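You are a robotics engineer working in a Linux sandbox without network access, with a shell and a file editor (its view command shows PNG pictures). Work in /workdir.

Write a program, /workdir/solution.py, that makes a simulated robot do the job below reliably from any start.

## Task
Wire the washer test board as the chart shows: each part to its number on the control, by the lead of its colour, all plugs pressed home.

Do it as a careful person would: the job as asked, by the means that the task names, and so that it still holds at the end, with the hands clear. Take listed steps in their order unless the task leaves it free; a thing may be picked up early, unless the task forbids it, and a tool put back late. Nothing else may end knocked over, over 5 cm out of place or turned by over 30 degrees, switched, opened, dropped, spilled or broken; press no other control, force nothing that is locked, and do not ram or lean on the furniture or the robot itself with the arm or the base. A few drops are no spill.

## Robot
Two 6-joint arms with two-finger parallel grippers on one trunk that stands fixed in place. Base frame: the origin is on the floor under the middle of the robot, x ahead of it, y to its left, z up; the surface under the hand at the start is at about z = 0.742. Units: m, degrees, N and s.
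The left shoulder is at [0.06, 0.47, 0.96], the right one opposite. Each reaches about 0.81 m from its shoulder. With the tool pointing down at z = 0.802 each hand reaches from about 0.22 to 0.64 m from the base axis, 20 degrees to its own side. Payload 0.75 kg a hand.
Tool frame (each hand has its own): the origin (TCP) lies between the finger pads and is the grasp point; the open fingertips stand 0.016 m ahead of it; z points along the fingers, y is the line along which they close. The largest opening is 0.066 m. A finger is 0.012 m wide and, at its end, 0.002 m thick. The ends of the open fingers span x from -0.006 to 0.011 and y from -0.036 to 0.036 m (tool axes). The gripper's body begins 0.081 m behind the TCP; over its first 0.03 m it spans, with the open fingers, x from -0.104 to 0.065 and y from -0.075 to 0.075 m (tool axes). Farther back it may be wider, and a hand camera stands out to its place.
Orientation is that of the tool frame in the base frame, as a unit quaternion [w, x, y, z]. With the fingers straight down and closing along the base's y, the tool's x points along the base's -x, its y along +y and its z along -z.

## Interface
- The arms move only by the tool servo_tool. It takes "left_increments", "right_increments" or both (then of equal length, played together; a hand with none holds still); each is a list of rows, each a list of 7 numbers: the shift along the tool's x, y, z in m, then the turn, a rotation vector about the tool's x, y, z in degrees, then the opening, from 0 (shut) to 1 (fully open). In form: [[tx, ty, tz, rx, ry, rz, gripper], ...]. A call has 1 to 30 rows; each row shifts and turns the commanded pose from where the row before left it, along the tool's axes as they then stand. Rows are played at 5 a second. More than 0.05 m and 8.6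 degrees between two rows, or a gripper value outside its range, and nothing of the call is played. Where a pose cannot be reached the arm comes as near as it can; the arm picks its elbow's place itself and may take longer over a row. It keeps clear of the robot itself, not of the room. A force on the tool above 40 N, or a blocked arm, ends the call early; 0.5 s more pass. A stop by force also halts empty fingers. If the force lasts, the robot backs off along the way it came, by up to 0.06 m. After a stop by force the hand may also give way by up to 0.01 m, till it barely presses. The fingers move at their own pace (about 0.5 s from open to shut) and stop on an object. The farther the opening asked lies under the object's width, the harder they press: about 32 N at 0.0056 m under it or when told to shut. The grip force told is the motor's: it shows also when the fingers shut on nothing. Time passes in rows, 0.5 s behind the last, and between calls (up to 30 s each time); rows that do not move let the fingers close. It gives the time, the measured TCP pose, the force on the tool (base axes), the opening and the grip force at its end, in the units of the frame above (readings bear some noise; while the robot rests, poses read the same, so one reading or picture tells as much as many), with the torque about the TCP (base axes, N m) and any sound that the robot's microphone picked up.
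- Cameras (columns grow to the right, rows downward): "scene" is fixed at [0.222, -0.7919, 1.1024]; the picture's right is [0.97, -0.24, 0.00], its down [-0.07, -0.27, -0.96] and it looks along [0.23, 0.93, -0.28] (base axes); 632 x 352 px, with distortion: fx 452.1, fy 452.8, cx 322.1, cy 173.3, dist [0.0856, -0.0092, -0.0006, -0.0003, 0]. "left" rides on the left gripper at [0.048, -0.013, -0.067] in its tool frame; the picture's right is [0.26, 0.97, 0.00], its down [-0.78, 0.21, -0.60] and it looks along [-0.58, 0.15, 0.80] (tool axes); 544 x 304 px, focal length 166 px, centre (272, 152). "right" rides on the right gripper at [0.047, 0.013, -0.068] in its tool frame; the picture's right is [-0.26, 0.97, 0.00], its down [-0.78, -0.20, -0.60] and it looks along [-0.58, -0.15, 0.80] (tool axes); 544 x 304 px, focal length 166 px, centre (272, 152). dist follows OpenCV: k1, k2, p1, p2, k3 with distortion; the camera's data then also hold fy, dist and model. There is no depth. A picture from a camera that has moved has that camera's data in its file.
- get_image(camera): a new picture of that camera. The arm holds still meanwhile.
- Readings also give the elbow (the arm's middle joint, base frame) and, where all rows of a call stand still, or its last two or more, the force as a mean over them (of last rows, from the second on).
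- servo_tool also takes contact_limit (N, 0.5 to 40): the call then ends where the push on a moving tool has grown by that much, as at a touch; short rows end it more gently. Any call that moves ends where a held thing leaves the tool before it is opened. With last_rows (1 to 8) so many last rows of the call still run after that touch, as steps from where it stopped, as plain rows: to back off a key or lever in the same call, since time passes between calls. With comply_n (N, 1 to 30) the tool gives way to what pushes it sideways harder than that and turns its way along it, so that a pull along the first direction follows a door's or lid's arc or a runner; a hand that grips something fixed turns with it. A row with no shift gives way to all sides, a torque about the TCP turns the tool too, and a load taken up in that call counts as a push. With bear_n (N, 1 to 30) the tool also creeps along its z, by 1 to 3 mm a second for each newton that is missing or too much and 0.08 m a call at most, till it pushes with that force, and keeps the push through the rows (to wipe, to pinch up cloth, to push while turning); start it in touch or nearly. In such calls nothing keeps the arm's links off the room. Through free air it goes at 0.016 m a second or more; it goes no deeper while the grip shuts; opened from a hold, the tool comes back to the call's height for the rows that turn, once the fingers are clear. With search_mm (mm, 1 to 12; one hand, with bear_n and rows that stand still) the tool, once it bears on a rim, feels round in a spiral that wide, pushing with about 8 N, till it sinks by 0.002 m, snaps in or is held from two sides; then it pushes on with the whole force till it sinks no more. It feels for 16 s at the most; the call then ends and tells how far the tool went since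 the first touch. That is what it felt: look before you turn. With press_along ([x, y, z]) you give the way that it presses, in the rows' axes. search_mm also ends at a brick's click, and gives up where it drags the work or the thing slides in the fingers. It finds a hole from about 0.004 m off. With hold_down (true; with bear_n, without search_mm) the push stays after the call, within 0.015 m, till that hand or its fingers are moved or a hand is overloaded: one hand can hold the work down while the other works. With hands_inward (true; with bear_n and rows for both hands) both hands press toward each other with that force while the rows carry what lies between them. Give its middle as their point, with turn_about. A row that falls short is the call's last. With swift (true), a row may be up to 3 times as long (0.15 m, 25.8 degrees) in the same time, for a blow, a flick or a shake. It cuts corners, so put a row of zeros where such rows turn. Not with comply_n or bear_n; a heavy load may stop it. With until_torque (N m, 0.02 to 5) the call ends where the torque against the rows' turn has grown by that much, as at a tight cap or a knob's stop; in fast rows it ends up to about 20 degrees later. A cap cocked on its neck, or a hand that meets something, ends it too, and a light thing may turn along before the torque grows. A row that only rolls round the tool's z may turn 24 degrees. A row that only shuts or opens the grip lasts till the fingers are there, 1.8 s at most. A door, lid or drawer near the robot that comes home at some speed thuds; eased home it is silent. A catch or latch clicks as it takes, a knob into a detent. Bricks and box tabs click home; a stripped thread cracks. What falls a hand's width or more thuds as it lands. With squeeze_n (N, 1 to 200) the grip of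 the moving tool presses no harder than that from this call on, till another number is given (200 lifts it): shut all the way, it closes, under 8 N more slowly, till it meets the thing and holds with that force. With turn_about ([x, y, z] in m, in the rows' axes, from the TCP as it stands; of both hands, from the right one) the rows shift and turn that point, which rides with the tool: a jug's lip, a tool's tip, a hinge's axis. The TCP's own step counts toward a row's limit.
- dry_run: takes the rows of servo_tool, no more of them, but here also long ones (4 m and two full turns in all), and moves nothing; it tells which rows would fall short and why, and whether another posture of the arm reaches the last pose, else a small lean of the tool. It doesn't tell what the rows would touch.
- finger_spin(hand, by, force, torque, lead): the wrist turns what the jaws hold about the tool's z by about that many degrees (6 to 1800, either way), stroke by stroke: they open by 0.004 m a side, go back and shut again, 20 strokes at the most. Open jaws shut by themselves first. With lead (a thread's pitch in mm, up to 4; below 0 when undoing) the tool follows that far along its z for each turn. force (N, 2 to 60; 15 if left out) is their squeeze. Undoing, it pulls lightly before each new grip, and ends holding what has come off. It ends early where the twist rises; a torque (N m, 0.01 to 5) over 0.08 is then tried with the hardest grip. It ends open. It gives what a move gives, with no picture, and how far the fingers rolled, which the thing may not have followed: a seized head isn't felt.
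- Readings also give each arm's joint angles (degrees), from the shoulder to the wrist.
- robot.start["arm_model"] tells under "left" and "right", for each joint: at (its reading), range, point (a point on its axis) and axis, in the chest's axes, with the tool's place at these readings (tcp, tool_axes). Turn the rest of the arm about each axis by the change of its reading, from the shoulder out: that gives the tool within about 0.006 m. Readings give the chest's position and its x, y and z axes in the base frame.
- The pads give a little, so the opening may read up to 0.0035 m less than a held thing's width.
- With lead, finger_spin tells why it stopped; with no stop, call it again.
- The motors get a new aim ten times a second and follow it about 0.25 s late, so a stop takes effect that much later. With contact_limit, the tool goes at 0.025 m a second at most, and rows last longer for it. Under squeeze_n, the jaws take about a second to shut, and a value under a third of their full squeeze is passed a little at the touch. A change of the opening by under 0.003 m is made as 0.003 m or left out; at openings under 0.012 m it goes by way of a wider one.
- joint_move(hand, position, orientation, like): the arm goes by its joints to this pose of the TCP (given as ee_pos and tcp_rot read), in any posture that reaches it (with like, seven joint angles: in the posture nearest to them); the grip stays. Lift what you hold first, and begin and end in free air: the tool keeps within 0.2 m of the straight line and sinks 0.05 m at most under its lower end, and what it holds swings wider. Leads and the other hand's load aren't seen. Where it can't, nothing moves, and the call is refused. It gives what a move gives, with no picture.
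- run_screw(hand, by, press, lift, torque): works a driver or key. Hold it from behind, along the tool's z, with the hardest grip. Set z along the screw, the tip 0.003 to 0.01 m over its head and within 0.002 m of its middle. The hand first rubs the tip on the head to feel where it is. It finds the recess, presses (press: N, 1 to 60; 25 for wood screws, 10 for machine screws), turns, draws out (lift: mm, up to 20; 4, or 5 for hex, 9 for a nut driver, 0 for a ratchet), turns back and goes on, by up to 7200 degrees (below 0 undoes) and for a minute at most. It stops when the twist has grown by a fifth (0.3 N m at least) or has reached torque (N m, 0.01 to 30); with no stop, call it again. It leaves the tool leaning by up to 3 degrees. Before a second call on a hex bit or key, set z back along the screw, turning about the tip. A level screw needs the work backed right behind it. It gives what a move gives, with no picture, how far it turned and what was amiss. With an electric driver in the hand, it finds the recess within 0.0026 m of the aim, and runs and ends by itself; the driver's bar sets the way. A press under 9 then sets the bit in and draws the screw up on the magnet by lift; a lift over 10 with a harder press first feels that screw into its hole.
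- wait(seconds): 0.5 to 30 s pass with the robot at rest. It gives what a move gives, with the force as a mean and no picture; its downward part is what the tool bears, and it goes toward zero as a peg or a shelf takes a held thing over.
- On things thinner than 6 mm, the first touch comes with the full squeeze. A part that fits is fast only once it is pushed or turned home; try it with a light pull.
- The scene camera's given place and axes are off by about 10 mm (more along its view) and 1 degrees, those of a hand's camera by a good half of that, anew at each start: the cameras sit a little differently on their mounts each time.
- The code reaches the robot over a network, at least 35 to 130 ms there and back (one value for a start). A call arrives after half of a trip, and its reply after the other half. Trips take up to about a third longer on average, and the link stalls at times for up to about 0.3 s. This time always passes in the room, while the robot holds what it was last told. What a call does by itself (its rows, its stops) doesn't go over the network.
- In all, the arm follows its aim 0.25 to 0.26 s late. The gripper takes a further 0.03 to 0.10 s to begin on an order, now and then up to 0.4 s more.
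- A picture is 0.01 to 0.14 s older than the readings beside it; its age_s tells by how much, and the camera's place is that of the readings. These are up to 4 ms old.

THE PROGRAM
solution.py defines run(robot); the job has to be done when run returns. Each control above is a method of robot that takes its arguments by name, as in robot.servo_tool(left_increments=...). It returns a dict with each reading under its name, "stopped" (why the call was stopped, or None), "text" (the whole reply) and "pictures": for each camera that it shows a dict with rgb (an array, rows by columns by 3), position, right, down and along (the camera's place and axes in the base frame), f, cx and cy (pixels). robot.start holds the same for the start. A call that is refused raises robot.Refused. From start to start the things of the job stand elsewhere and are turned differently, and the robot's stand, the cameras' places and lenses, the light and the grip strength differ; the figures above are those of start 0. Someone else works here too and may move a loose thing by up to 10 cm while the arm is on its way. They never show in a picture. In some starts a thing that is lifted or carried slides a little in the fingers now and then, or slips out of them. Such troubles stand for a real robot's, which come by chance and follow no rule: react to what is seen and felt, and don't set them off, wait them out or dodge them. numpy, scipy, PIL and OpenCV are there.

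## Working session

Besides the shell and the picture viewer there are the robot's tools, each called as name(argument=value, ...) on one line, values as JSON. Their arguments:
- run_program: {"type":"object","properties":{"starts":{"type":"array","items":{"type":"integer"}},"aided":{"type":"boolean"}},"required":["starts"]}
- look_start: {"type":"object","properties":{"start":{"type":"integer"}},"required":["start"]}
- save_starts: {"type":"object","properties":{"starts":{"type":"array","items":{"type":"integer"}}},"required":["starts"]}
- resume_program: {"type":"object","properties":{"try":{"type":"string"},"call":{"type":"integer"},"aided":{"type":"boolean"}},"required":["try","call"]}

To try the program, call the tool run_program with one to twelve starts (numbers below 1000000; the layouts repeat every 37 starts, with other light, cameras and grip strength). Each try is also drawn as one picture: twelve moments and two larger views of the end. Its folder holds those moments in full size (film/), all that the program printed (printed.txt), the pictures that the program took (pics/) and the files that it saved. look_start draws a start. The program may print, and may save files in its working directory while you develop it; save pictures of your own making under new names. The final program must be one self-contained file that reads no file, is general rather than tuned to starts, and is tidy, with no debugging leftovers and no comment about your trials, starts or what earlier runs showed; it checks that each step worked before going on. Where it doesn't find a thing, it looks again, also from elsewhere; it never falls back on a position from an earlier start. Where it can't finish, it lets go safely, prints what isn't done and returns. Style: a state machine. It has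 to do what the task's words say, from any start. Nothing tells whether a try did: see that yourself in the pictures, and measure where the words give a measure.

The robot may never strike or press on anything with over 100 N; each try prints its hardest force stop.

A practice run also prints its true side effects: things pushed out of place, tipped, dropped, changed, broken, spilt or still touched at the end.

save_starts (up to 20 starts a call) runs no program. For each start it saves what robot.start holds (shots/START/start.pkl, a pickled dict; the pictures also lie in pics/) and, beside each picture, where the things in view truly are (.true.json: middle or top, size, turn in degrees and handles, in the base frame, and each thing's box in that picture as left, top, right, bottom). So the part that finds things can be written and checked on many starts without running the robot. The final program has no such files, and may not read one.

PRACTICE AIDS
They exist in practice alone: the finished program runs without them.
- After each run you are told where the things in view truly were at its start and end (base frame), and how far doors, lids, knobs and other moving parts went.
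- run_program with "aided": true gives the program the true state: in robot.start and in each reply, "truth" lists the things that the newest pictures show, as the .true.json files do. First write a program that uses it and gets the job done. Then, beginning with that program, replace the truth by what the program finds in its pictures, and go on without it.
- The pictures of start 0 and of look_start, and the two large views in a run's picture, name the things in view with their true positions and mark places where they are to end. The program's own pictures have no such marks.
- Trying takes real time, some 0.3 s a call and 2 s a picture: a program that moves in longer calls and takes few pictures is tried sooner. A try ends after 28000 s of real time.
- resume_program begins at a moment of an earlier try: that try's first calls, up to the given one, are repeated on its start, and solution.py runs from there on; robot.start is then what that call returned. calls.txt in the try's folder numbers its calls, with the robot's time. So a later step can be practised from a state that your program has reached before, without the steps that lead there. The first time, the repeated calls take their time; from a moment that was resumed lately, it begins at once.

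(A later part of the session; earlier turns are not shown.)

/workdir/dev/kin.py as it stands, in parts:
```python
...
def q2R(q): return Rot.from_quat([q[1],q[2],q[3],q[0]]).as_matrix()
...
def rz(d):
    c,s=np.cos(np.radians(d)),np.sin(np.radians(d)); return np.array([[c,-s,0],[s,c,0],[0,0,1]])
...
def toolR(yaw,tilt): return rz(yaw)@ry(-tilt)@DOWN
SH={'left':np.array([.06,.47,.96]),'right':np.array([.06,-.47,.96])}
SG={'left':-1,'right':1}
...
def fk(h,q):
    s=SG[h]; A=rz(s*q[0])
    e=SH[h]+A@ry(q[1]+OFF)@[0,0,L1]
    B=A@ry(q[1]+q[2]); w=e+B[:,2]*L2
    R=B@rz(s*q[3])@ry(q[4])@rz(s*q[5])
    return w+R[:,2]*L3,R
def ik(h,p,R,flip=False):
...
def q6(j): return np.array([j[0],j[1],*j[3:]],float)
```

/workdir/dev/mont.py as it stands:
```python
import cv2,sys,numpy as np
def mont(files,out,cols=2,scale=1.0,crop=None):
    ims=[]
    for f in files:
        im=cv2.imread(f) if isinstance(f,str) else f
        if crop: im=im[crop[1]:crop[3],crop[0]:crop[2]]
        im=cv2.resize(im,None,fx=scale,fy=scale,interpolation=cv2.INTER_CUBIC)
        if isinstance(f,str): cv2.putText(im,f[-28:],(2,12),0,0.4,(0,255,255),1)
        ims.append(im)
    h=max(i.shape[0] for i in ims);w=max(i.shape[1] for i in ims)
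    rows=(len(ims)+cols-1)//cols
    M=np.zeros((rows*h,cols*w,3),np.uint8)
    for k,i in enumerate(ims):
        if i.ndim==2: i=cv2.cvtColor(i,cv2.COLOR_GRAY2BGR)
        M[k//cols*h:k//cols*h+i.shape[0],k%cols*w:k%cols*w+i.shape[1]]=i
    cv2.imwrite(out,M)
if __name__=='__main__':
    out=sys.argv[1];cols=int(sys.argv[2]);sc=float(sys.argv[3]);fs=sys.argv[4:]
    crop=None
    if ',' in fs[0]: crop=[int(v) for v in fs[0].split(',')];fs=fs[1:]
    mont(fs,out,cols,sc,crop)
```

View /workdir/view/a.png

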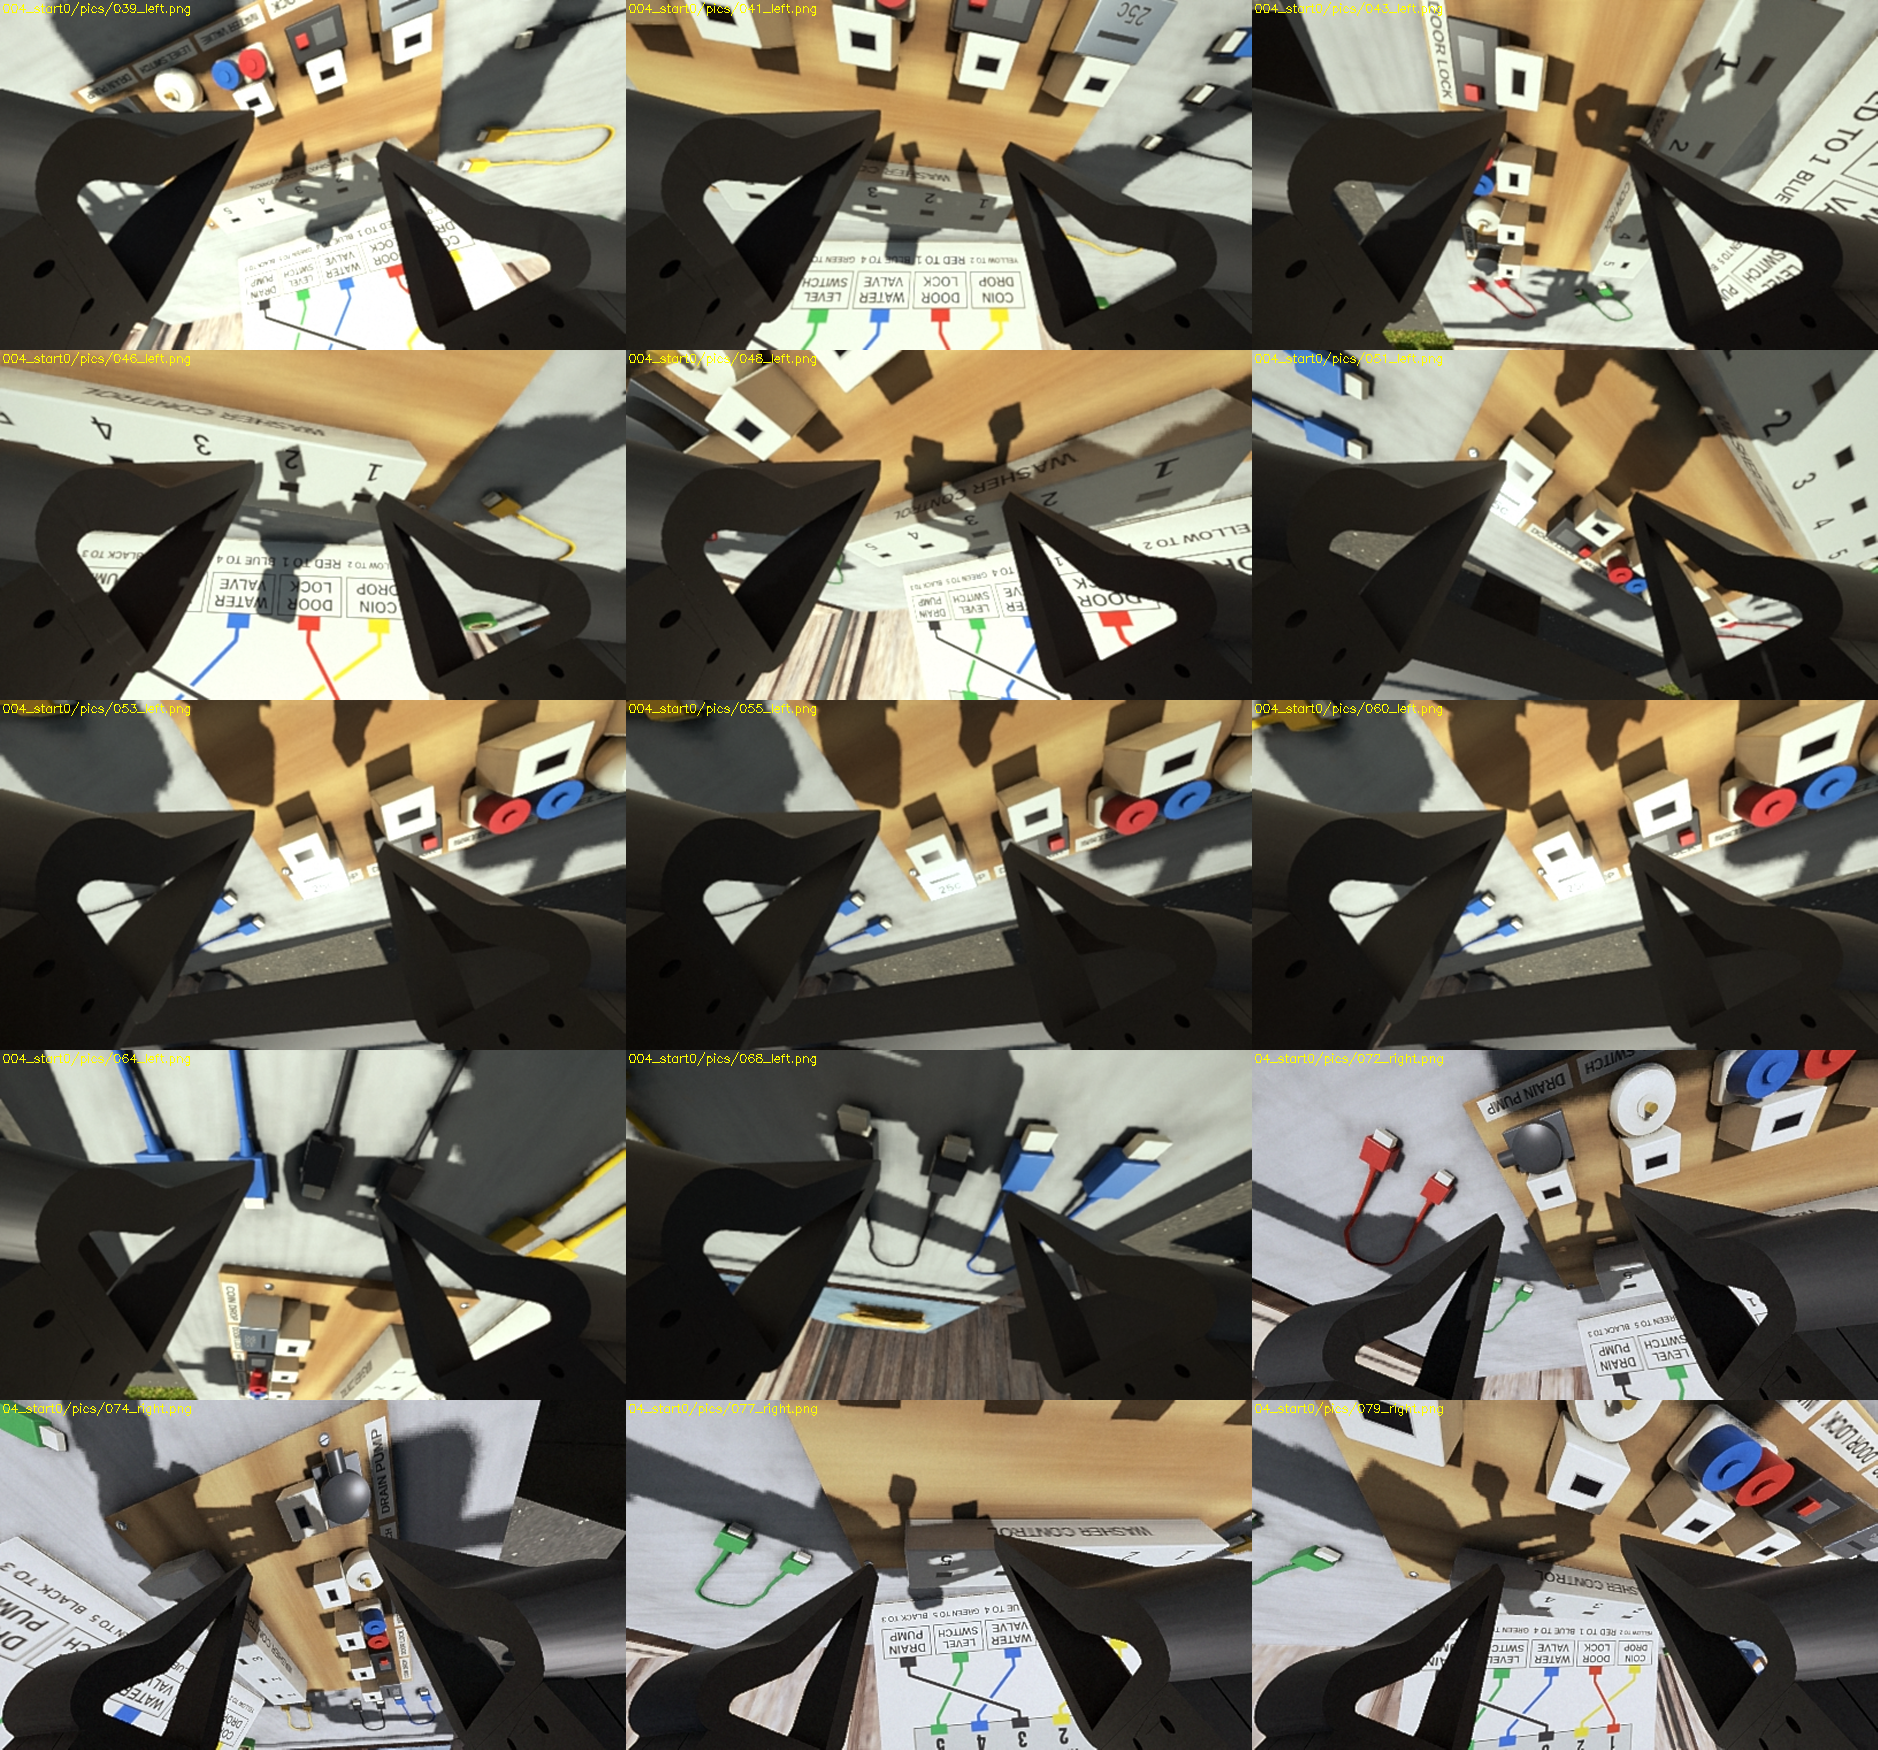

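```bash
cd /workdir; cat > dev/grid.py <<'E'
import cv2,sys,numpy as np
def grid(f,sc,crop=None,step=20):
    im=cv2.imread(f) if isinstance(f,str) else f
    x0,y0,x1,y1=crop or (0,0,im.shape[1],im.shape[0])
    im=cv2.resize(im[y0:y1,x0:x1],None,fx=sc,fy=sc,interpolation=cv2.INTER_CUBIC)
    return im
if __name__=='__main__':
    cv2.imwrite(sys.argv[1],np.vstack([grid(f,3,(0,0,544,250)) for f in sys.argv[2:]]))
E
P=runs/004_start0/pics; python3 dev/grid.py view/a.png $P/039_left.png $P/072_right.png; python3 dev/grid.py view/b.png runs/003_start0/pics/017_right.png $P/074_right.png
```

```text
(no output)
```

View /workdir/view/a.png

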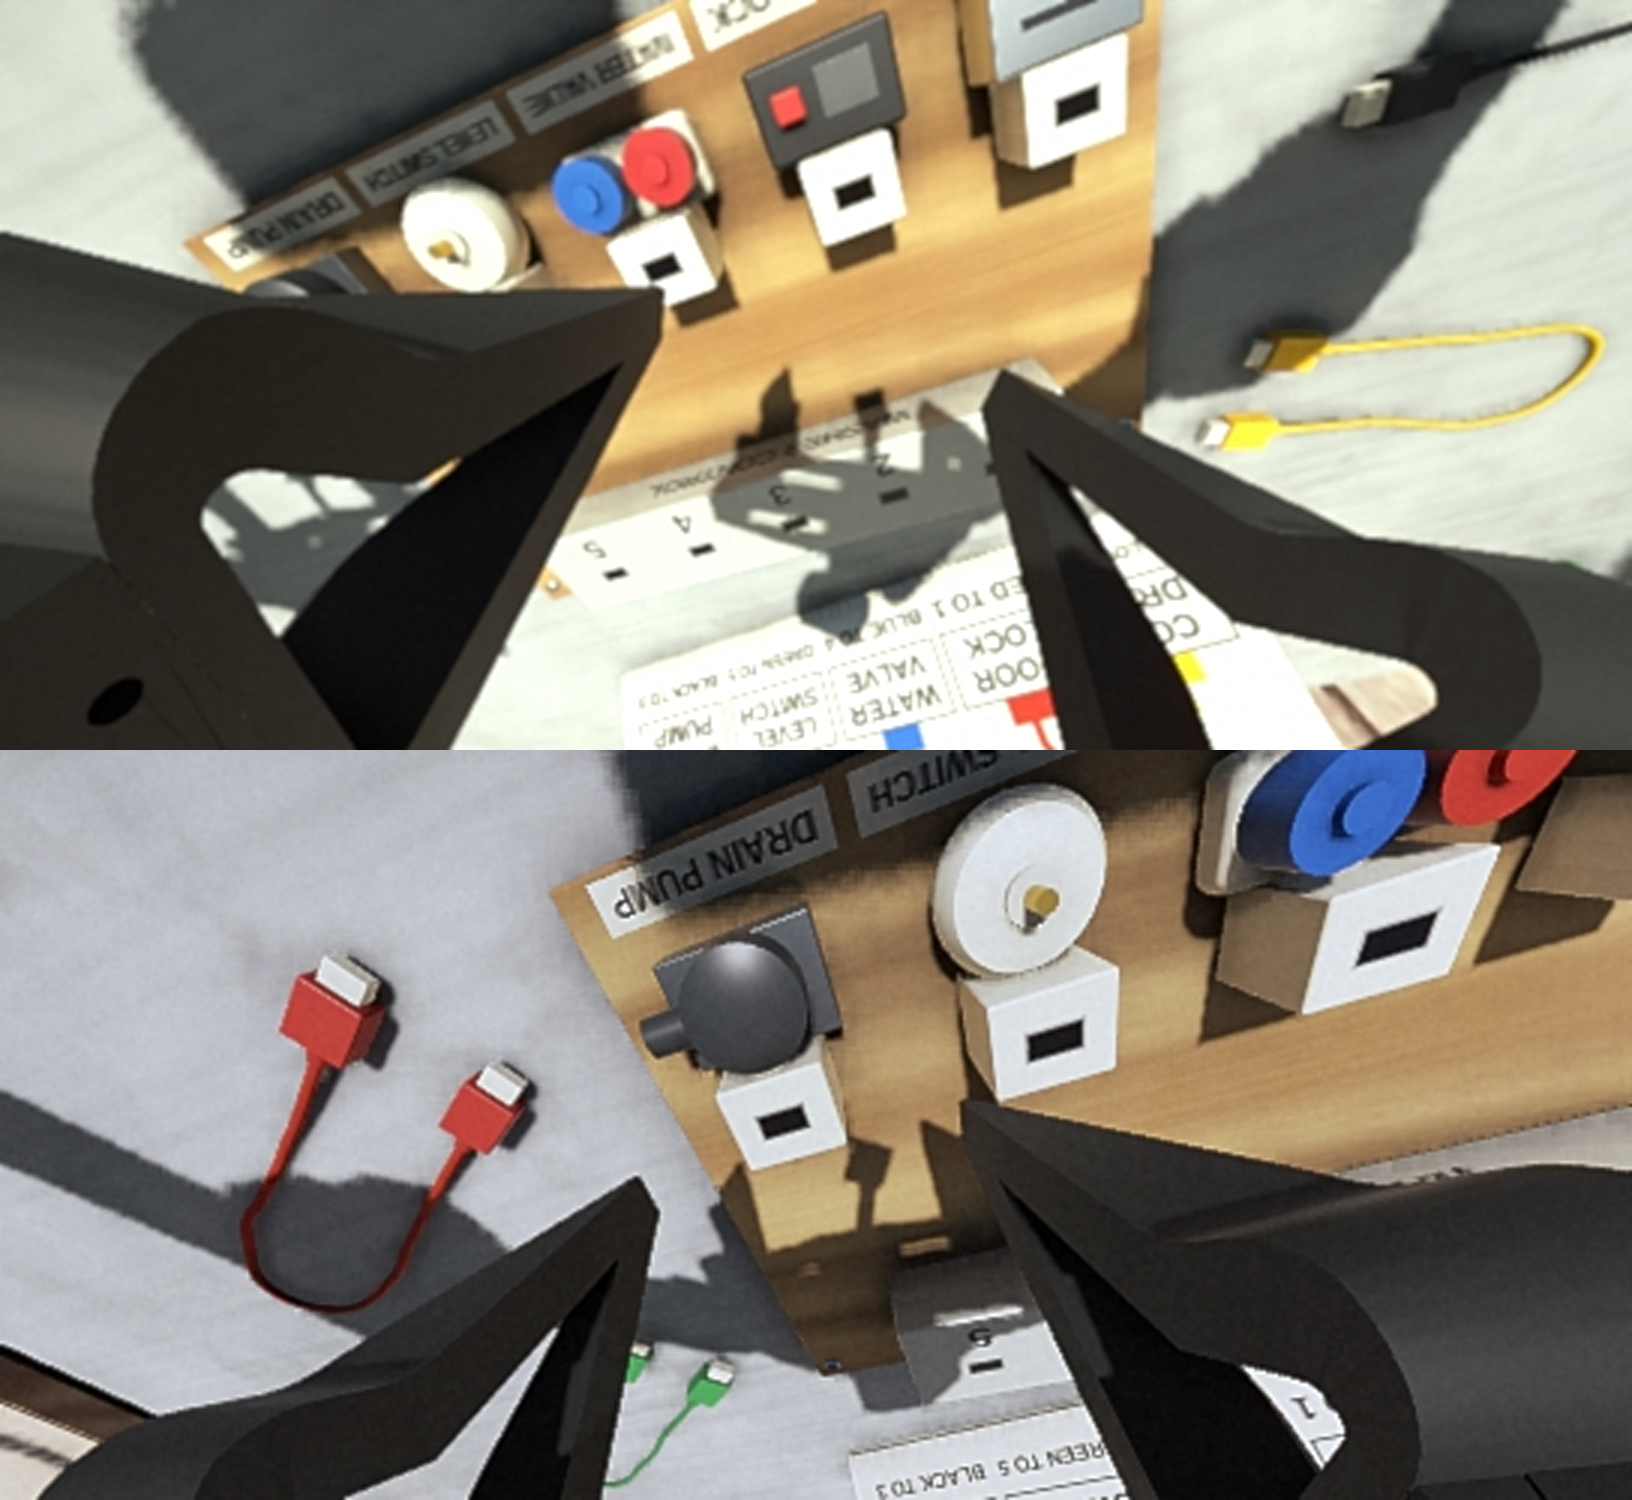

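View /workdir/view/b.png

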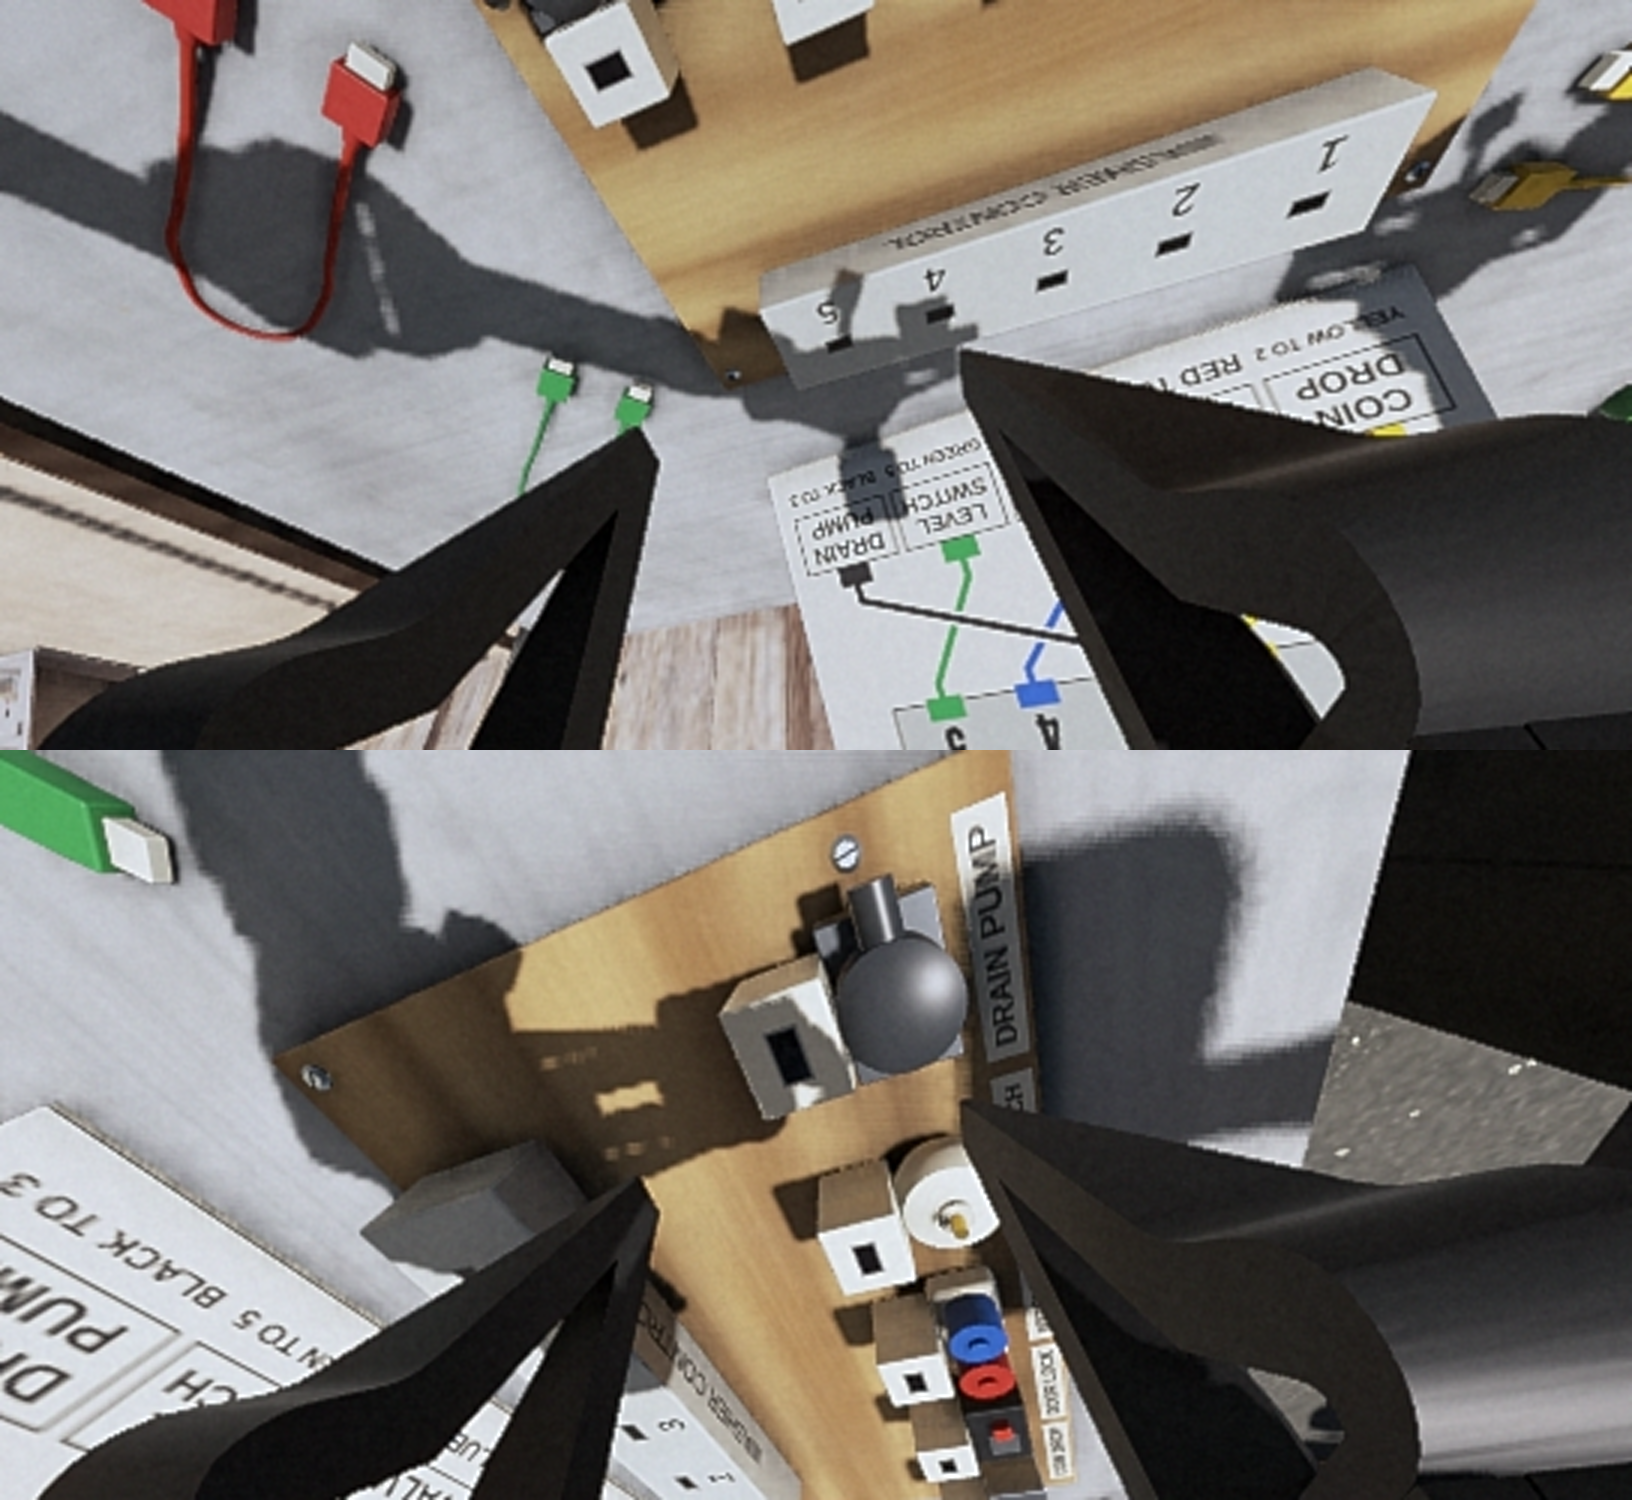

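```bash
cd /workdir/dev; cat > ba.py <<'E'
from kin import *
import json
from scipy.optimize import least_squares
np.set_printoptions(suppress=True,linewidth=200)
par=dict(pp=62,pc=46,dx=120,zc=0,hx=12,hy=13,zb=-30,bx0=-65,bx1=145,by=160,cx0=90,cx1=135,cy=115,kx=-26,ky=11,kz=8,rx=-26,ry=-10,rz=0,sx=3.5,sy=6.5,X=400,Y=70,Z=784,yaw=0,po=0)
def pts(p):
    D={}
    for i in range(5):
        y=(2-i)*p['pp']; D[f'P{i}']=[0,y,0]; D[f'C{i+1}']=[p['dx'],(2-i)*p['pc'],p['zc']]
        for n,(a,b) in dict(nr=(-1,-1),nl=(-1,1),fl=(1,1),fr=(1,-1)).items():
            D[f'P{i}{n}']=[a*p['hx'],y+b*p['hy'],0]; D[f'P{i}{n}b']=[a*p['hx'],y+b*p['hy'],p['zb']]; D[f'H{i}{n}']=[a*p['sx'],y+b*p['sy'],0]
            D['B'+n]=[p['bx0'] if a<0 else p['bx1'],b*p['by'],p['zb']]
            D['K'+n]=[p['cx0'] if a<0 else p['cx1'],b*p['cy'],p['zc']]; D['K'+n+'b']=[p['cx0'] if a<0 else p['cx1'],b*p['cy'],p['zb']]
    D['red']=[p['kx'],p['ky'],p['kz']];D['blue']=[p['kx'],-p['ky'],p['kz']]
    R=rz(p['yaw']);D={k:(R@v+[p['X'],p['Y'],p['Z']])/1000 for k,v in D.items()}
    for n,(x,y,a) in dict(r0=(.358,-.209,32),r1=(.398,-.184,32),g0=(.548,-.2,45),g1=(.582,-.166,45),y0=(.516,.343,168),y1=(.563,.333,168),k1=(.411,.358,-179)).items():
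        D[n]=np.array([x,y,.754])+rz(a)@[0,p['po']/1000,0]
    return D
O={'004_start0/pics/039_left':(0,dict(P0=(1077,103),P1=(854,191),P2=(661,267),C2=(893,495),C3=(794,524),C4=(703,549),C5=(615,573),Bnr=(183,243),Bfr=(555,598),P1nr=(796,165),P1nl=(888,130),P1fl=(906,214),P1fr=(826,246),red=(652,168),blue=(585,199),Knlb=(1030,358),y0=(1298,355),y1=(1252,434))),
'004_start0/pics/072_right':(750,dict(P4=(784,1120),P3=(1056,1041),P2=(1398,939),C5=(986,1366),P4nr=(717,1092),P4nl=(820,1060),P4fl=(847,1143),P4fr=(750,1170),P3nr=(984,1005),P3nl=(1118,967),P3fl=(1114,1067),P3fr=(1001,1100),P2nr=(1332,898),P2nl=(1499,846),P2fl=(1450,973),P2fr=(1303,1012),P2frb=(1217,977),Bnr=(550,892),Bfr=(824,1376),blue=(1368,809),H2nr=(1367,932),H2nl=(1439,911),H2fl=(1428,946),H2fr=(1356,967),r0=(321,1022),r1=(476,1118),g1=(708,1394))),
'003_start0/pics/017_right':(0,dict(P4=(607,70),C1=(1307,205),C2=(1174,244),C3=(1052,280),C4=(939,314),C5=(839,344),Knl=(1437,92),Kfl=(1367,229),Kfr=(797,390),Knr=(761,310),Knlb=(1376,67),Knrb=(762,274),Bfr=(725,389),r1=(356,106),g0=(555,387),P4fr=(596,128),P4fl=(671,97))),
'004_start0/pics/074_right':(750,dict(P4=(788,1055),P3=(867,1259),P2=(915,1382),P1=(947,1465),C3=(633,1433),C2=(686,1482),Bfr=(272,1058),Kfr=(360,1233),Knrb=(534,1141),blue=(979,1348),red=(987,1386))),
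}
cams={k:json.load(open('../runs/'+k+'.json')) for k in O}
K=list(par)
def res(x):
    p=dict(zip(K,x));D=pts(p);r=[]
    for i,(k,(off,ob)) in enumerate(O.items()):
        c=cams[k];d=x[len(K)+6*i:len(K)+6*i+6]
        R=np.c_[c['right'],c['down'],c['along']]@Rot.from_rotvec(np.radians(d[3:])).as_matrix();t=c['position']+d[:3]/1000
        for n,uv in ob.items():
            q=R.T@(D[n]-t);r+=list(166.3*q[:2]/q[2]+[272,152]-np.array([uv[0],uv[1]-off])/3)
        r+=list(d[:3]/50)+list(d[3:]/20)
    return np.r_[r,(x[:len(K)]-list(par.values()))/200]
s=least_squares(res,np.r_[list(par.values()),np.zeros(24)],loss='soft_l1')
print({k:round(float(v),1) for k,v in zip(K,s.x)});print(s.x[len(K):].reshape(-1,6).round(1));print(np.sqrt(np.mean(s.fun**2)),abs(s.fun).max())
E
python3 ba.py
```

```text
{'pp': 72.2, 'pc': 52.1, 'dx': 134.7, 'zc': -0.5, 'hx': 12.7, 'hy': 14.7, 'zb': -33.5, 'bx0': -67.5, 'bx1': 169.1, 'by': 187.7, 'cx0': 103.1, 'cx1': 156.4, 'cy': 134.2, 'kx': -27.8, 'ky': 12.7, 'kz': -0.5, 'rx': -26.0, 'ry': -10.0, 'rz': 0.0, 'sx': 3.6, 'sy': 6.7, 'X': 393.5, 'Y': 73.5, 'Z': 787.2, 'yaw': 5.0, 'po': 1.1}
[[ 6.  -1.3  8.6  0.5  0.8  0.3]
 [-8.1  5.   2.1 -1.2  0.4 -1.3]
 [-7.4  9.2  0.6 -0.8  0.3 -1.3]
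 [-4.6 -4.2  2.1  0.2 -0.3 -1.5]]
0.4377488789406439 1.8847510878269986
```

```bash
cd /workdir; cat > dev/bot1.py <<'E'
import pickle,time
np.set_printoptions(suppress=True,linewidth=200)
def rv(R): return np.degrees(Rot.from_matrix(R).as_rotvec())
def vr(v): return Rot.from_rotvec(np.radians(v)).as_matrix()
class Bot:
    def __init__(s,robot):
        s.r=robot; s.last=robot.start; s.log=[]; s.mv=[]; s.quiet=False
        s.grip={h:1.0 if s.last[h+'_finger_gap']>0.03 else 0.0 for h in ('left','right')}
        s.cmd={h:s.pose(h) for h in SH}
    def pose(s,h): return np.array(s.last[h+'_ee_pos']),q2R(s.last[h+'_tcp_rot'])
    def play(s,h,path,hold=0,**kw):
        rows=[];p0,R0=s.cmd[h]
        for p,R in path:
            rows.append([*map(float,R0.T@(p-p0)),*map(float,rv(R0.T@R)),s.grip[h]]);p0,R0=p,R
        rows+=[[0,0,0,0,0,0,s.grip[h]]]*hold
        for i in range(0,len(rows),30):
            s.last=s.r.servo_tool(**{h+'_increments':rows[i:i+30]},**kw)
        s.cmd[h]=(p0,R0)
        s.mv.append((h,p0,R0,kw,{k:v for k,v in s.last.items() if k not in('pictures','truth')}))
        ex=s.rep(h,p0,R0)
        if s.last['stopped'] or 'bear_n' in kw or any('reach' in e for e in ex): s.cmd[h]=s.pose(h)
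    def move(s,h,p,R=None,step=0.04,ang=8,**kw):
        p=np.array(p,float);p0,R0=s.cmd[h]
        if R is None: R=R0
        v=rv(R0.T@R);n=max(1,int(np.ceil(max(np.linalg.norm(p-p0)/step,np.linalg.norm(v)/ang))))
        s.play(h,[(p0+(p-p0)*i/n,R0@vr(v*i/n)) for i in range(1,n+1)],**kw)
    def jmove(s,h,p,R,step=0.04,ang=8,**kw):
        a=ik(h,*s.cmd[h]);b=ik(h,np.array(p,float),R)
        n=1
        while True:
            P=[fk(h,a+(b-a)*i/n) for i in range(n+1)]
            if all(np.linalg.norm(x[0]-y[0])<step and np.linalg.norm(rv(x[1].T@y[1]))<ang for x,y in zip(P,P[1:])): break
            n+=1
        s.play(h,P[1:],**kw)
    def rel(s,h,d,**kw): s.move(h,s.cmd[h][0]+d,**kw)
    def fine(s,h,p,R,n=3):
        for i in range(n):
            a,A=s.pose(h)
            if np.linalg.norm(a-p)<0.001: break
            s.move(h,s.cmd[h][0]+p-a,R@A.T@s.cmd[h][1],step=0.01)
    def setgrip(s,h,g,**kw): s.grip[h]=g; s.play(h,[],hold=2,**kw)
    def rep(s,h,p,R):
        a,A=s.pose(h)
        if not s.quiet: print(h[0],'t',s.last['time'],'at',a.round(4),'err',((a-p)*1000).round(1),rv(A@R.T).round(1),'F',s.last[h+'_contact_force'],'gap',s.last[h+'_finger_gap'],'q',q6(s.last[h+'_joint angles']).round(),s.last['stopped'] or '')
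        known=('time','left_','right_','chest','left j','right j','stopped')
        ex=[l for l in s.last['text'].split('\n') if not l.startswith(known)]
        if ex: print('   >>',ex)
        return ex
    def pic(s,c,tag=''):
        r=s.r.get_image(camera=c); r['tag']=tag; r['cam']=c; r['state']={k:v for k,v in s.last.items() if k not in('pictures','truth')}; s.log.append(r); return r
    def truth(s,c,name):
        T=[t for t in s.pic(c)['truth'] if t['name']==name]
        print('   truth',[{k:v for k,v in t.items() if k not in('name','size','box')} for t in T]); return T
    def save(s,name='log.pkl'):
        pickle.dump((s.log,s.mv),open(name,'wb'))
E
cat dev/kin.py dev/bot1.py > solution.py; cat >> solution.py <<'E'
def run(robot):
    b=Bot(robot)
    h='right'
    c=np.array([.548,-.2,.748]);R=toolR(45-90,-32);name='green plug'
    g=c+[0,0,0.009]-R[:,2]*0.000
    b.grip[h]=0.55
    b.jmove(h,g+[0,0,.05],R);b.pic(h)
    b.move(h,g+[0,0,.012],R,step=.01);b.fine(h,g+[0,0,.012],R);b.pic(h)
    b.fine(h,g,R);b.pic(h);b.pic('scene')
    b.setgrip(h,0);b.truth(h,name)
    b.rel(h,[0,0,.05],step=.02);b.truth(h,name);b.pic('scene')
    b.rel(h,[0,0,.07],step=.02);b.pic('scene')
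    S=np.array([.3935,.0735,.7872])+rz(5)@[.1347,-.104,0]
    R2=toolR(5,58)
    b.jmove(h,[.50,-.12,.88],toolR(-15,20));b.pic('scene')
    b.jmove(h,S+[0,0,.08],R2);b.truth(h,name);b.truth('scene',name)
    b.move(h,S+[0,0,.04],R2,step=.01);b.fine(h,S+[0,0,.04],R2);b.truth(h,name);b.pic('scene')
    print(S)
    b.jmove('left',[.47,.08,.84],toolR(-80,30));b.pic('left')
    b.save()
E
```

```text
(no output)
```

run_program(starts=[0], aided=true)

```text
start 0: the program ran to its end; ended at 24 s after 32 calls; force stops 0; side effects: green lead a is still touched; picture: runs/005_start0/film.png
truly, at the start (base frame, m): yellow lead middle [0.561, 0.438, 0.744]; yellow plug middle [0.516, 0.343, 0.748], turned 168.0 degrees; yellow plug middle [0.563, 0.333, 0.748], turned 168.0 degrees; red lead middle [0.433, -0.283, 0.744]; red plug middle [0.358, -0.209, 0.748], turned 32.0 degrees; red plug middle [0.398, -0.184, 0.748], turned 32.0 degrees; blue lead middle [0.28, 0.435, 0.744]; blue plug middle [0.279, 0.329, 0.748], turned -167.0 degrees; blue plug middle [0.326, 0.34, 0.748], turned -167.0 degrees; green lead middle [0.638, -0.256, 0.744]; green plug middle [0.548, -0.2, 0.748], turned 45.0 degrees; green plug middle [0.582, -0.166, 0.748], turned 45.0 degrees; black lead middle [0.385, 0.461, 0.744]; black plug middle [0.363, 0.357, 0.748], turned -179.0 degrees; black plug middle [0.411, 0.358, 0.748], turned -179.0 degrees
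truly, at the end (base frame, m): yellow plug middle [0.516, 0.343, 0.748], turned 168.0 degrees; red lead middle [0.433, -0.283, 0.744]; red plug middle [0.358, -0.209, 0.748], turned 32.0 degrees; red plug middle [0.398, -0.184, 0.748], turned 32.0 degrees; blue lead middle [0.28, 0.435, 0.744]; blue plug middle [0.279, 0.329, 0.748], turned -167.0 degrees; blue plug middle [0.326, 0.34, 0.748], turned -167.0 degrees; green lead middle [0.596, 0.003, 0.81]; green plug middle [0.543, -0.012, 0.825], turned 97.0 degrees; green plug middle [0.577, -0.115, 0.753], turned 84.0 degrees; black lead middle [0.385, 0.461, 0.744]; black plug middle [0.363, 0.357, 0.748], turned -179.0 degrees; black plug middle [0.411, 0.358, 0.748], turned -179.0 degrees; wiring chart middle [0.737, 0.121, 0.874], turned -78.0 degrees
92  0.7593] err [-1.5  0.8  2.3] [ 0.5 -0.1 -0.3] F [-6.6, -1.7, 0.2] gap 0.0359 q [19. 71. 34. 29. 90. 61.] 
r t 9.8 at [ 0.5462 -0.2003  0.7592] err [-1.8 -0.3  2.2] [ 0.2 -0.1  0. ] F [3.6, 1.6, 1.1] gap 0.0167 q [19. 71. 34. 29. 91. 61.] 
   truth [{'centre': [0.548, -0.201, 0.748], 'yaw': 46.0, 'tilt': 90, 'foot_top_z': [0.742, 0.754]}, {'centre': [0.582, -0.166, 0.748], 'yaw': 45.0, 'tilt': 90, 'foot_top_z': [0.742, 0.754]}]
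r t 11.0 at [ 0.543 -0.202  0.791] err [ -5.  -2. -16.] [-0.5  1.6  0.4] F [0.0, 0.1, -3.6] gap 0.0167 q [19. 69. 32. 29. 96. 63.] 
   truth [{'centre': [0.544, -0.202, 0.779], 'yaw': 46.0, 'tilt': 91, 'foot_top_z': [0.773, 0.786]}, {'centre': [0.582, -0.166, 0.748], 'yaw': 45.0, 'tilt': 90, 'foot_top_z': [0.742, 0.754]}]
r t 12.5 at [ 0.5447 -0.202   0.8645] err [ -3.3  -2.  -12.5] [-0.5  1.5  0.4] F [-1.0, 0.7, -2.7] gap 0.0167 q [ 19.  65.  24.  30. 105.  68.] 
r t 15.0 at [ 0.4977 -0.1204  0.8692] err [ -2.3  -0.4 -10.8] [-0.5  0.8 -0.2] F [6.3, 6.4, -1.7] gap 0.0167 q [ 45.  40.  67. -19.  64.  67.] 
r t 16.8 at [ 0.534  -0.0195  0.8667] err [-2.8 -1.1 -0.5] [-0.3  0.3 -0.2] F [-3.6, -5.1, 2.2] gap 0.0169 q [ 55.  49.  68. -70.  44.  96.] 
   truth [{'centre': [0.54, -0.013, 0.868], 'yaw': 96.0, 'tilt': 2, 'foot_top_z': [0.847, 0.889]}, {'centre': [0.576, -0.116, 0.755], 'yaw': 70.0, 'tilt': 68, 'foot_top_z': [0.738, 0.771]}]
   truth [{'centre': [0.54, -0.013, 0.868], 'yaw': 96.0, 'tilt': 2, 'foot_top_z': [0.847, 0.889]}, {'centre': [0.576, -0.116, 0.755], 'yaw': 70.0, 'tilt': 68, 'foot_top_z': [0.738, 0.771]}]
r t 18.3 at [ 0.5353 -0.0179  0.8296] err [-1.5  0.5  2.4] [-0.2 -0.2  0.5] F [-1.6, -2.0, 2.2] gap 0.0169 q [ 55.  54.  68. -76.  42. 103.] 
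r t 19.1 at [ 0.5357 -0.0188  0.8236] err [-2.5  0.  -1.2] [-0.6 -0.3  0.5] F [-3.5, -5.4, 2.1] gap 0.0169 q [ 55.  54.  67. -76.  42. 103.] 
r t 19.8 at [ 0.5367 -0.018   0.8257] err [-2.6  0.4 -2.7] [-0.5 -0.2  0.2] F [-4.1, -6.1, 1.6] gap 0.0169 q [ 55.  54.  67. -75.  42. 102.] 
r t 20.6 at [ 0.5378 -0.0182  0.8246] err [-1.5  0.6 -5.3] [-0.5 -0.2  0.4] F [3.2, 4.5, -1.2] gap 0.0169 q [ 55.  54.  67. -76.  42. 103.] 
   truth [{'centre': [0.543, -0.012, 0.825], 'yaw': 97.0, 'tilt': 2, 'foot_top_z': [0.804, 0.846]}, {'centre': [0.577, -0.115, 0.753], 'yaw': 84.0, 'tilt': 75, 'foot_top_z': [0.739, 0.767]}]
[ 0.53675162 -0.01836437  0.7872    ]
l t 24.1 at [0.4713 0.0847 0.8378] err [ 1.3  4.7 -2.2] [0.7 0.5 0.4] F [-5.1, 4.1, 0.3] gap 0.066 q [ 36.  37.  83.  30.  42. -63.]
```

```bash
cd /workdir; P=runs/005_start0/pics; python3 dev/mont.py view/a.png 3 1.0 $(ls $P/*.png | grep -v 000_)
```

```text
(no output)
```

View /workdir/view/a.png

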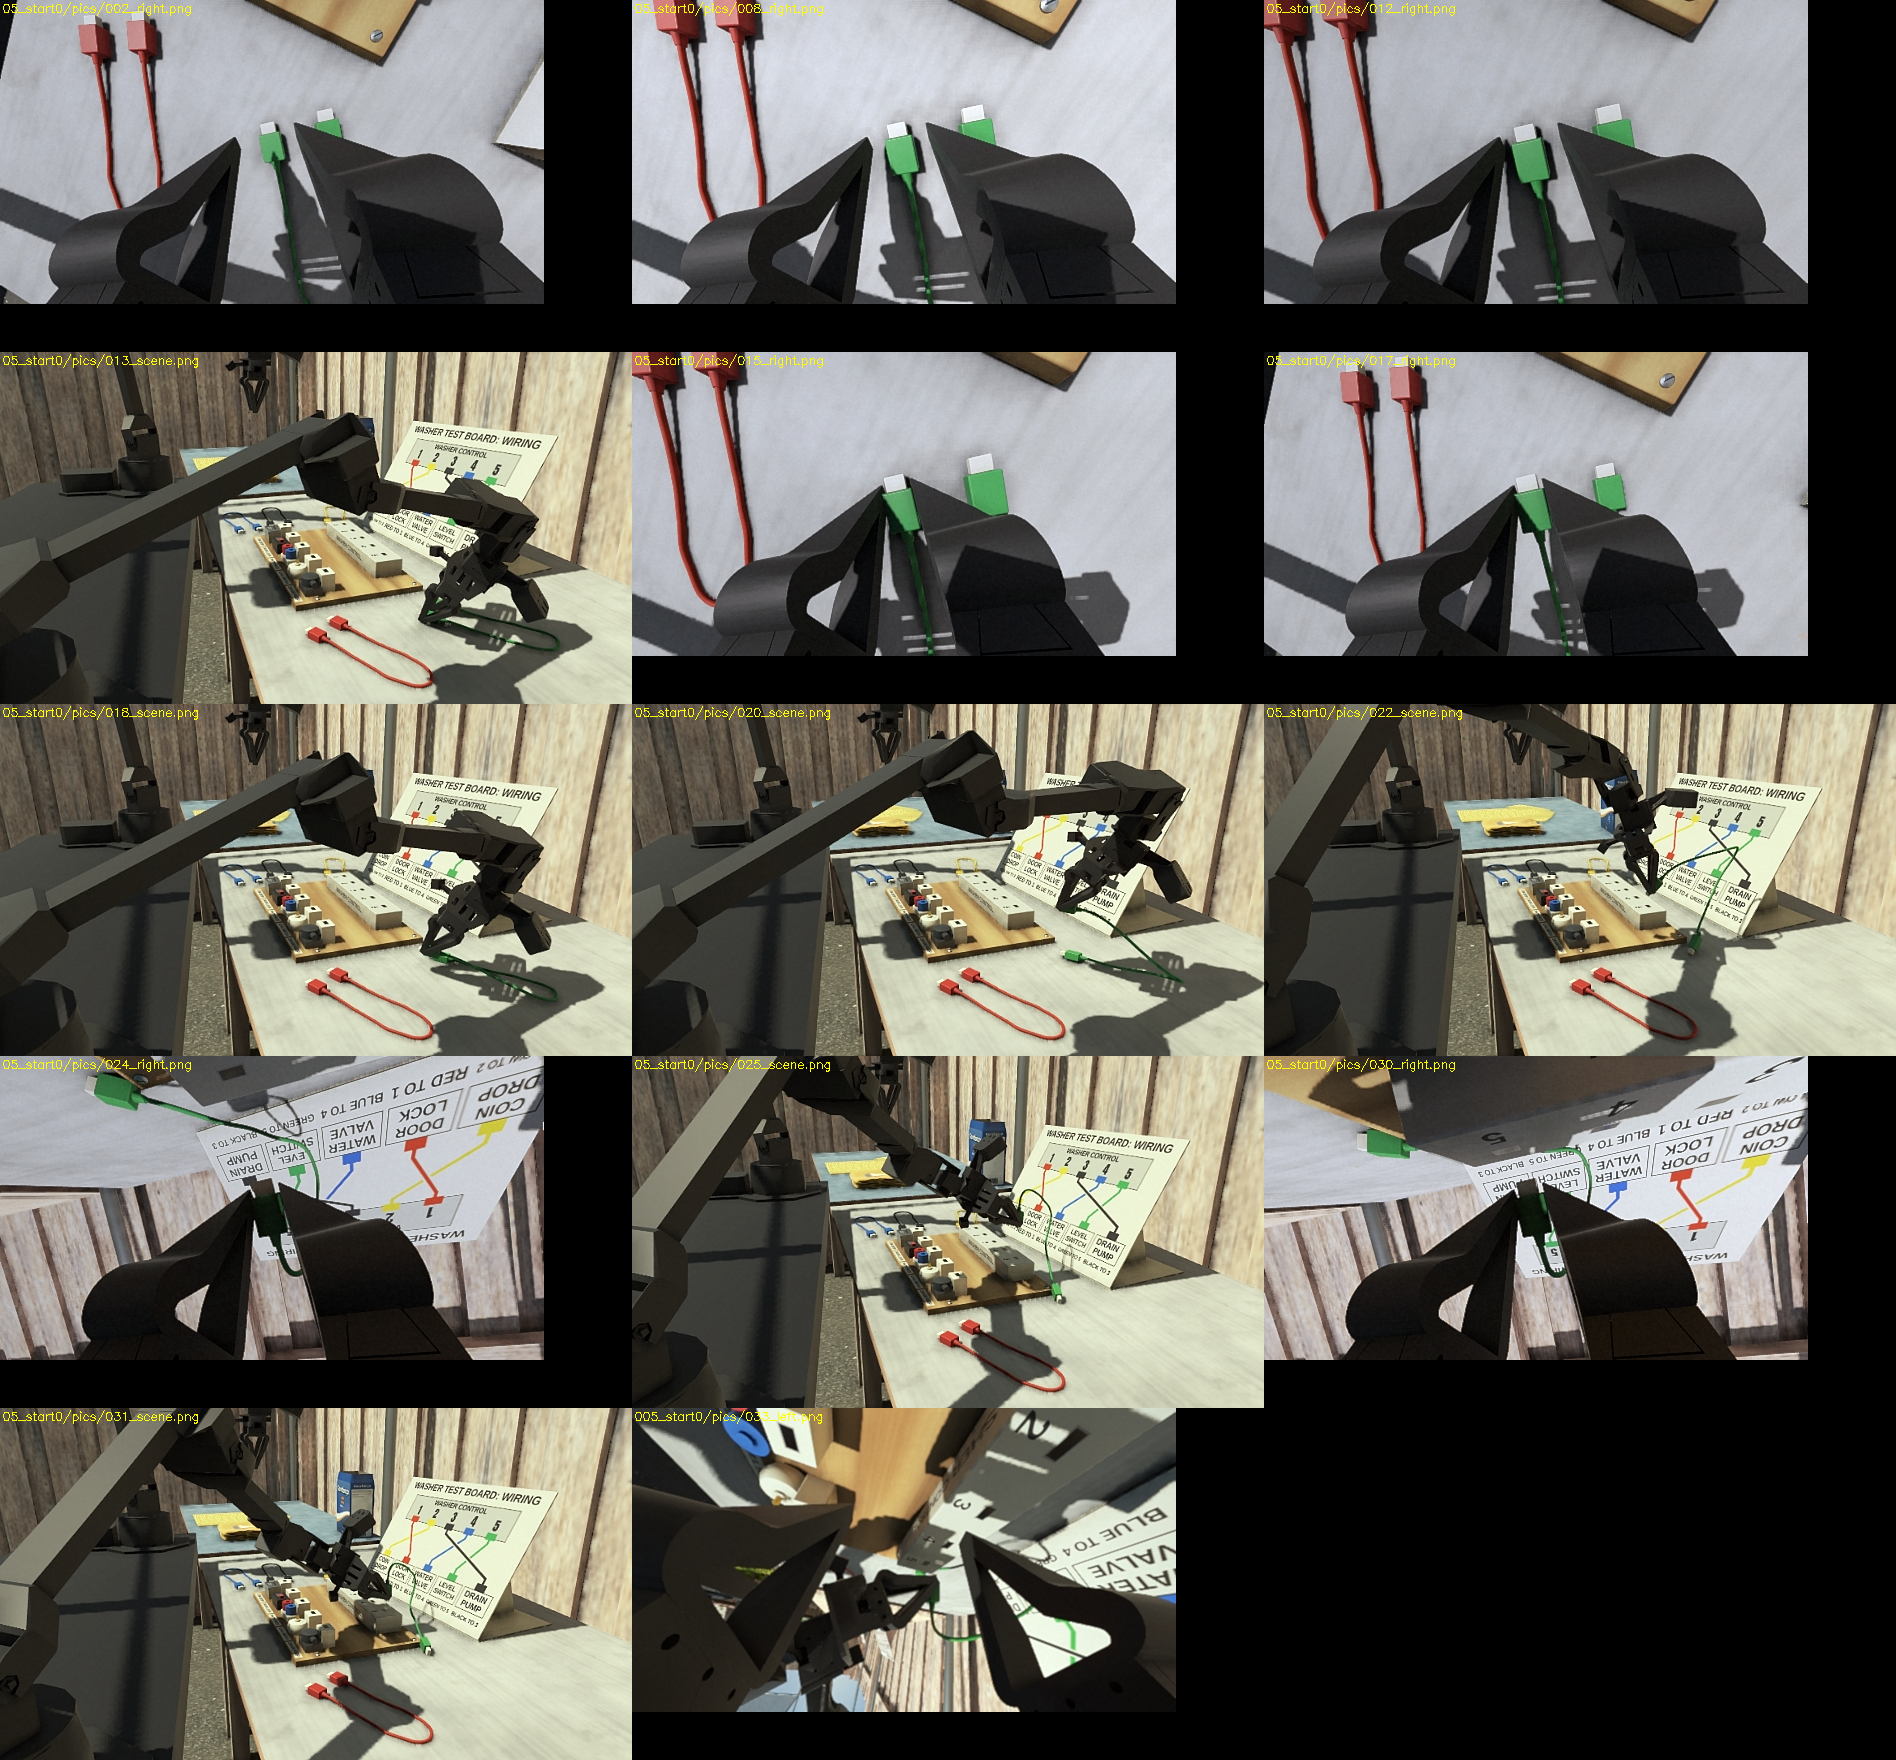

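```bash
cd /workdir; cat dev/kin.py dev/bot1.py > solution.py; cat >> solution.py <<'E'
def run(robot):
    b=Bot(robot);b.quiet=True
    rng=np.random.default_rng(1)
    for h in SH:
        s=-SG[h]
        o='left' if h=='right' else 'right'
        b.jmove(o,[.33,-s*.4,.98],toolR(0,0))
        for k in range(9):
            while True:
                p=np.array([rng.uniform(.33,.5),s*rng.uniform(0,.3),rng.uniform(.87,.95)]);R=toolR(rng.uniform(-100,100),rng.uniform(-30,40))
                q=ik(h,p,R)
                if q is not None and q[2]>25 and q[1]<62 and abs(q[5])<160 and 15<q[4]<110 and abs(q[3])<120: break
            b.jmove(h,p,R,hold=3)
            for j in range(6):
                q=ik(h,*b.cmd[h])+rng.normal(size=6)*rng.choice([.3,1,2])
                b.move(h,*fk(h,q),hold=3,step=rng.choice([.005,.04]))
    b.save()
E
```

```text
(no output)
```

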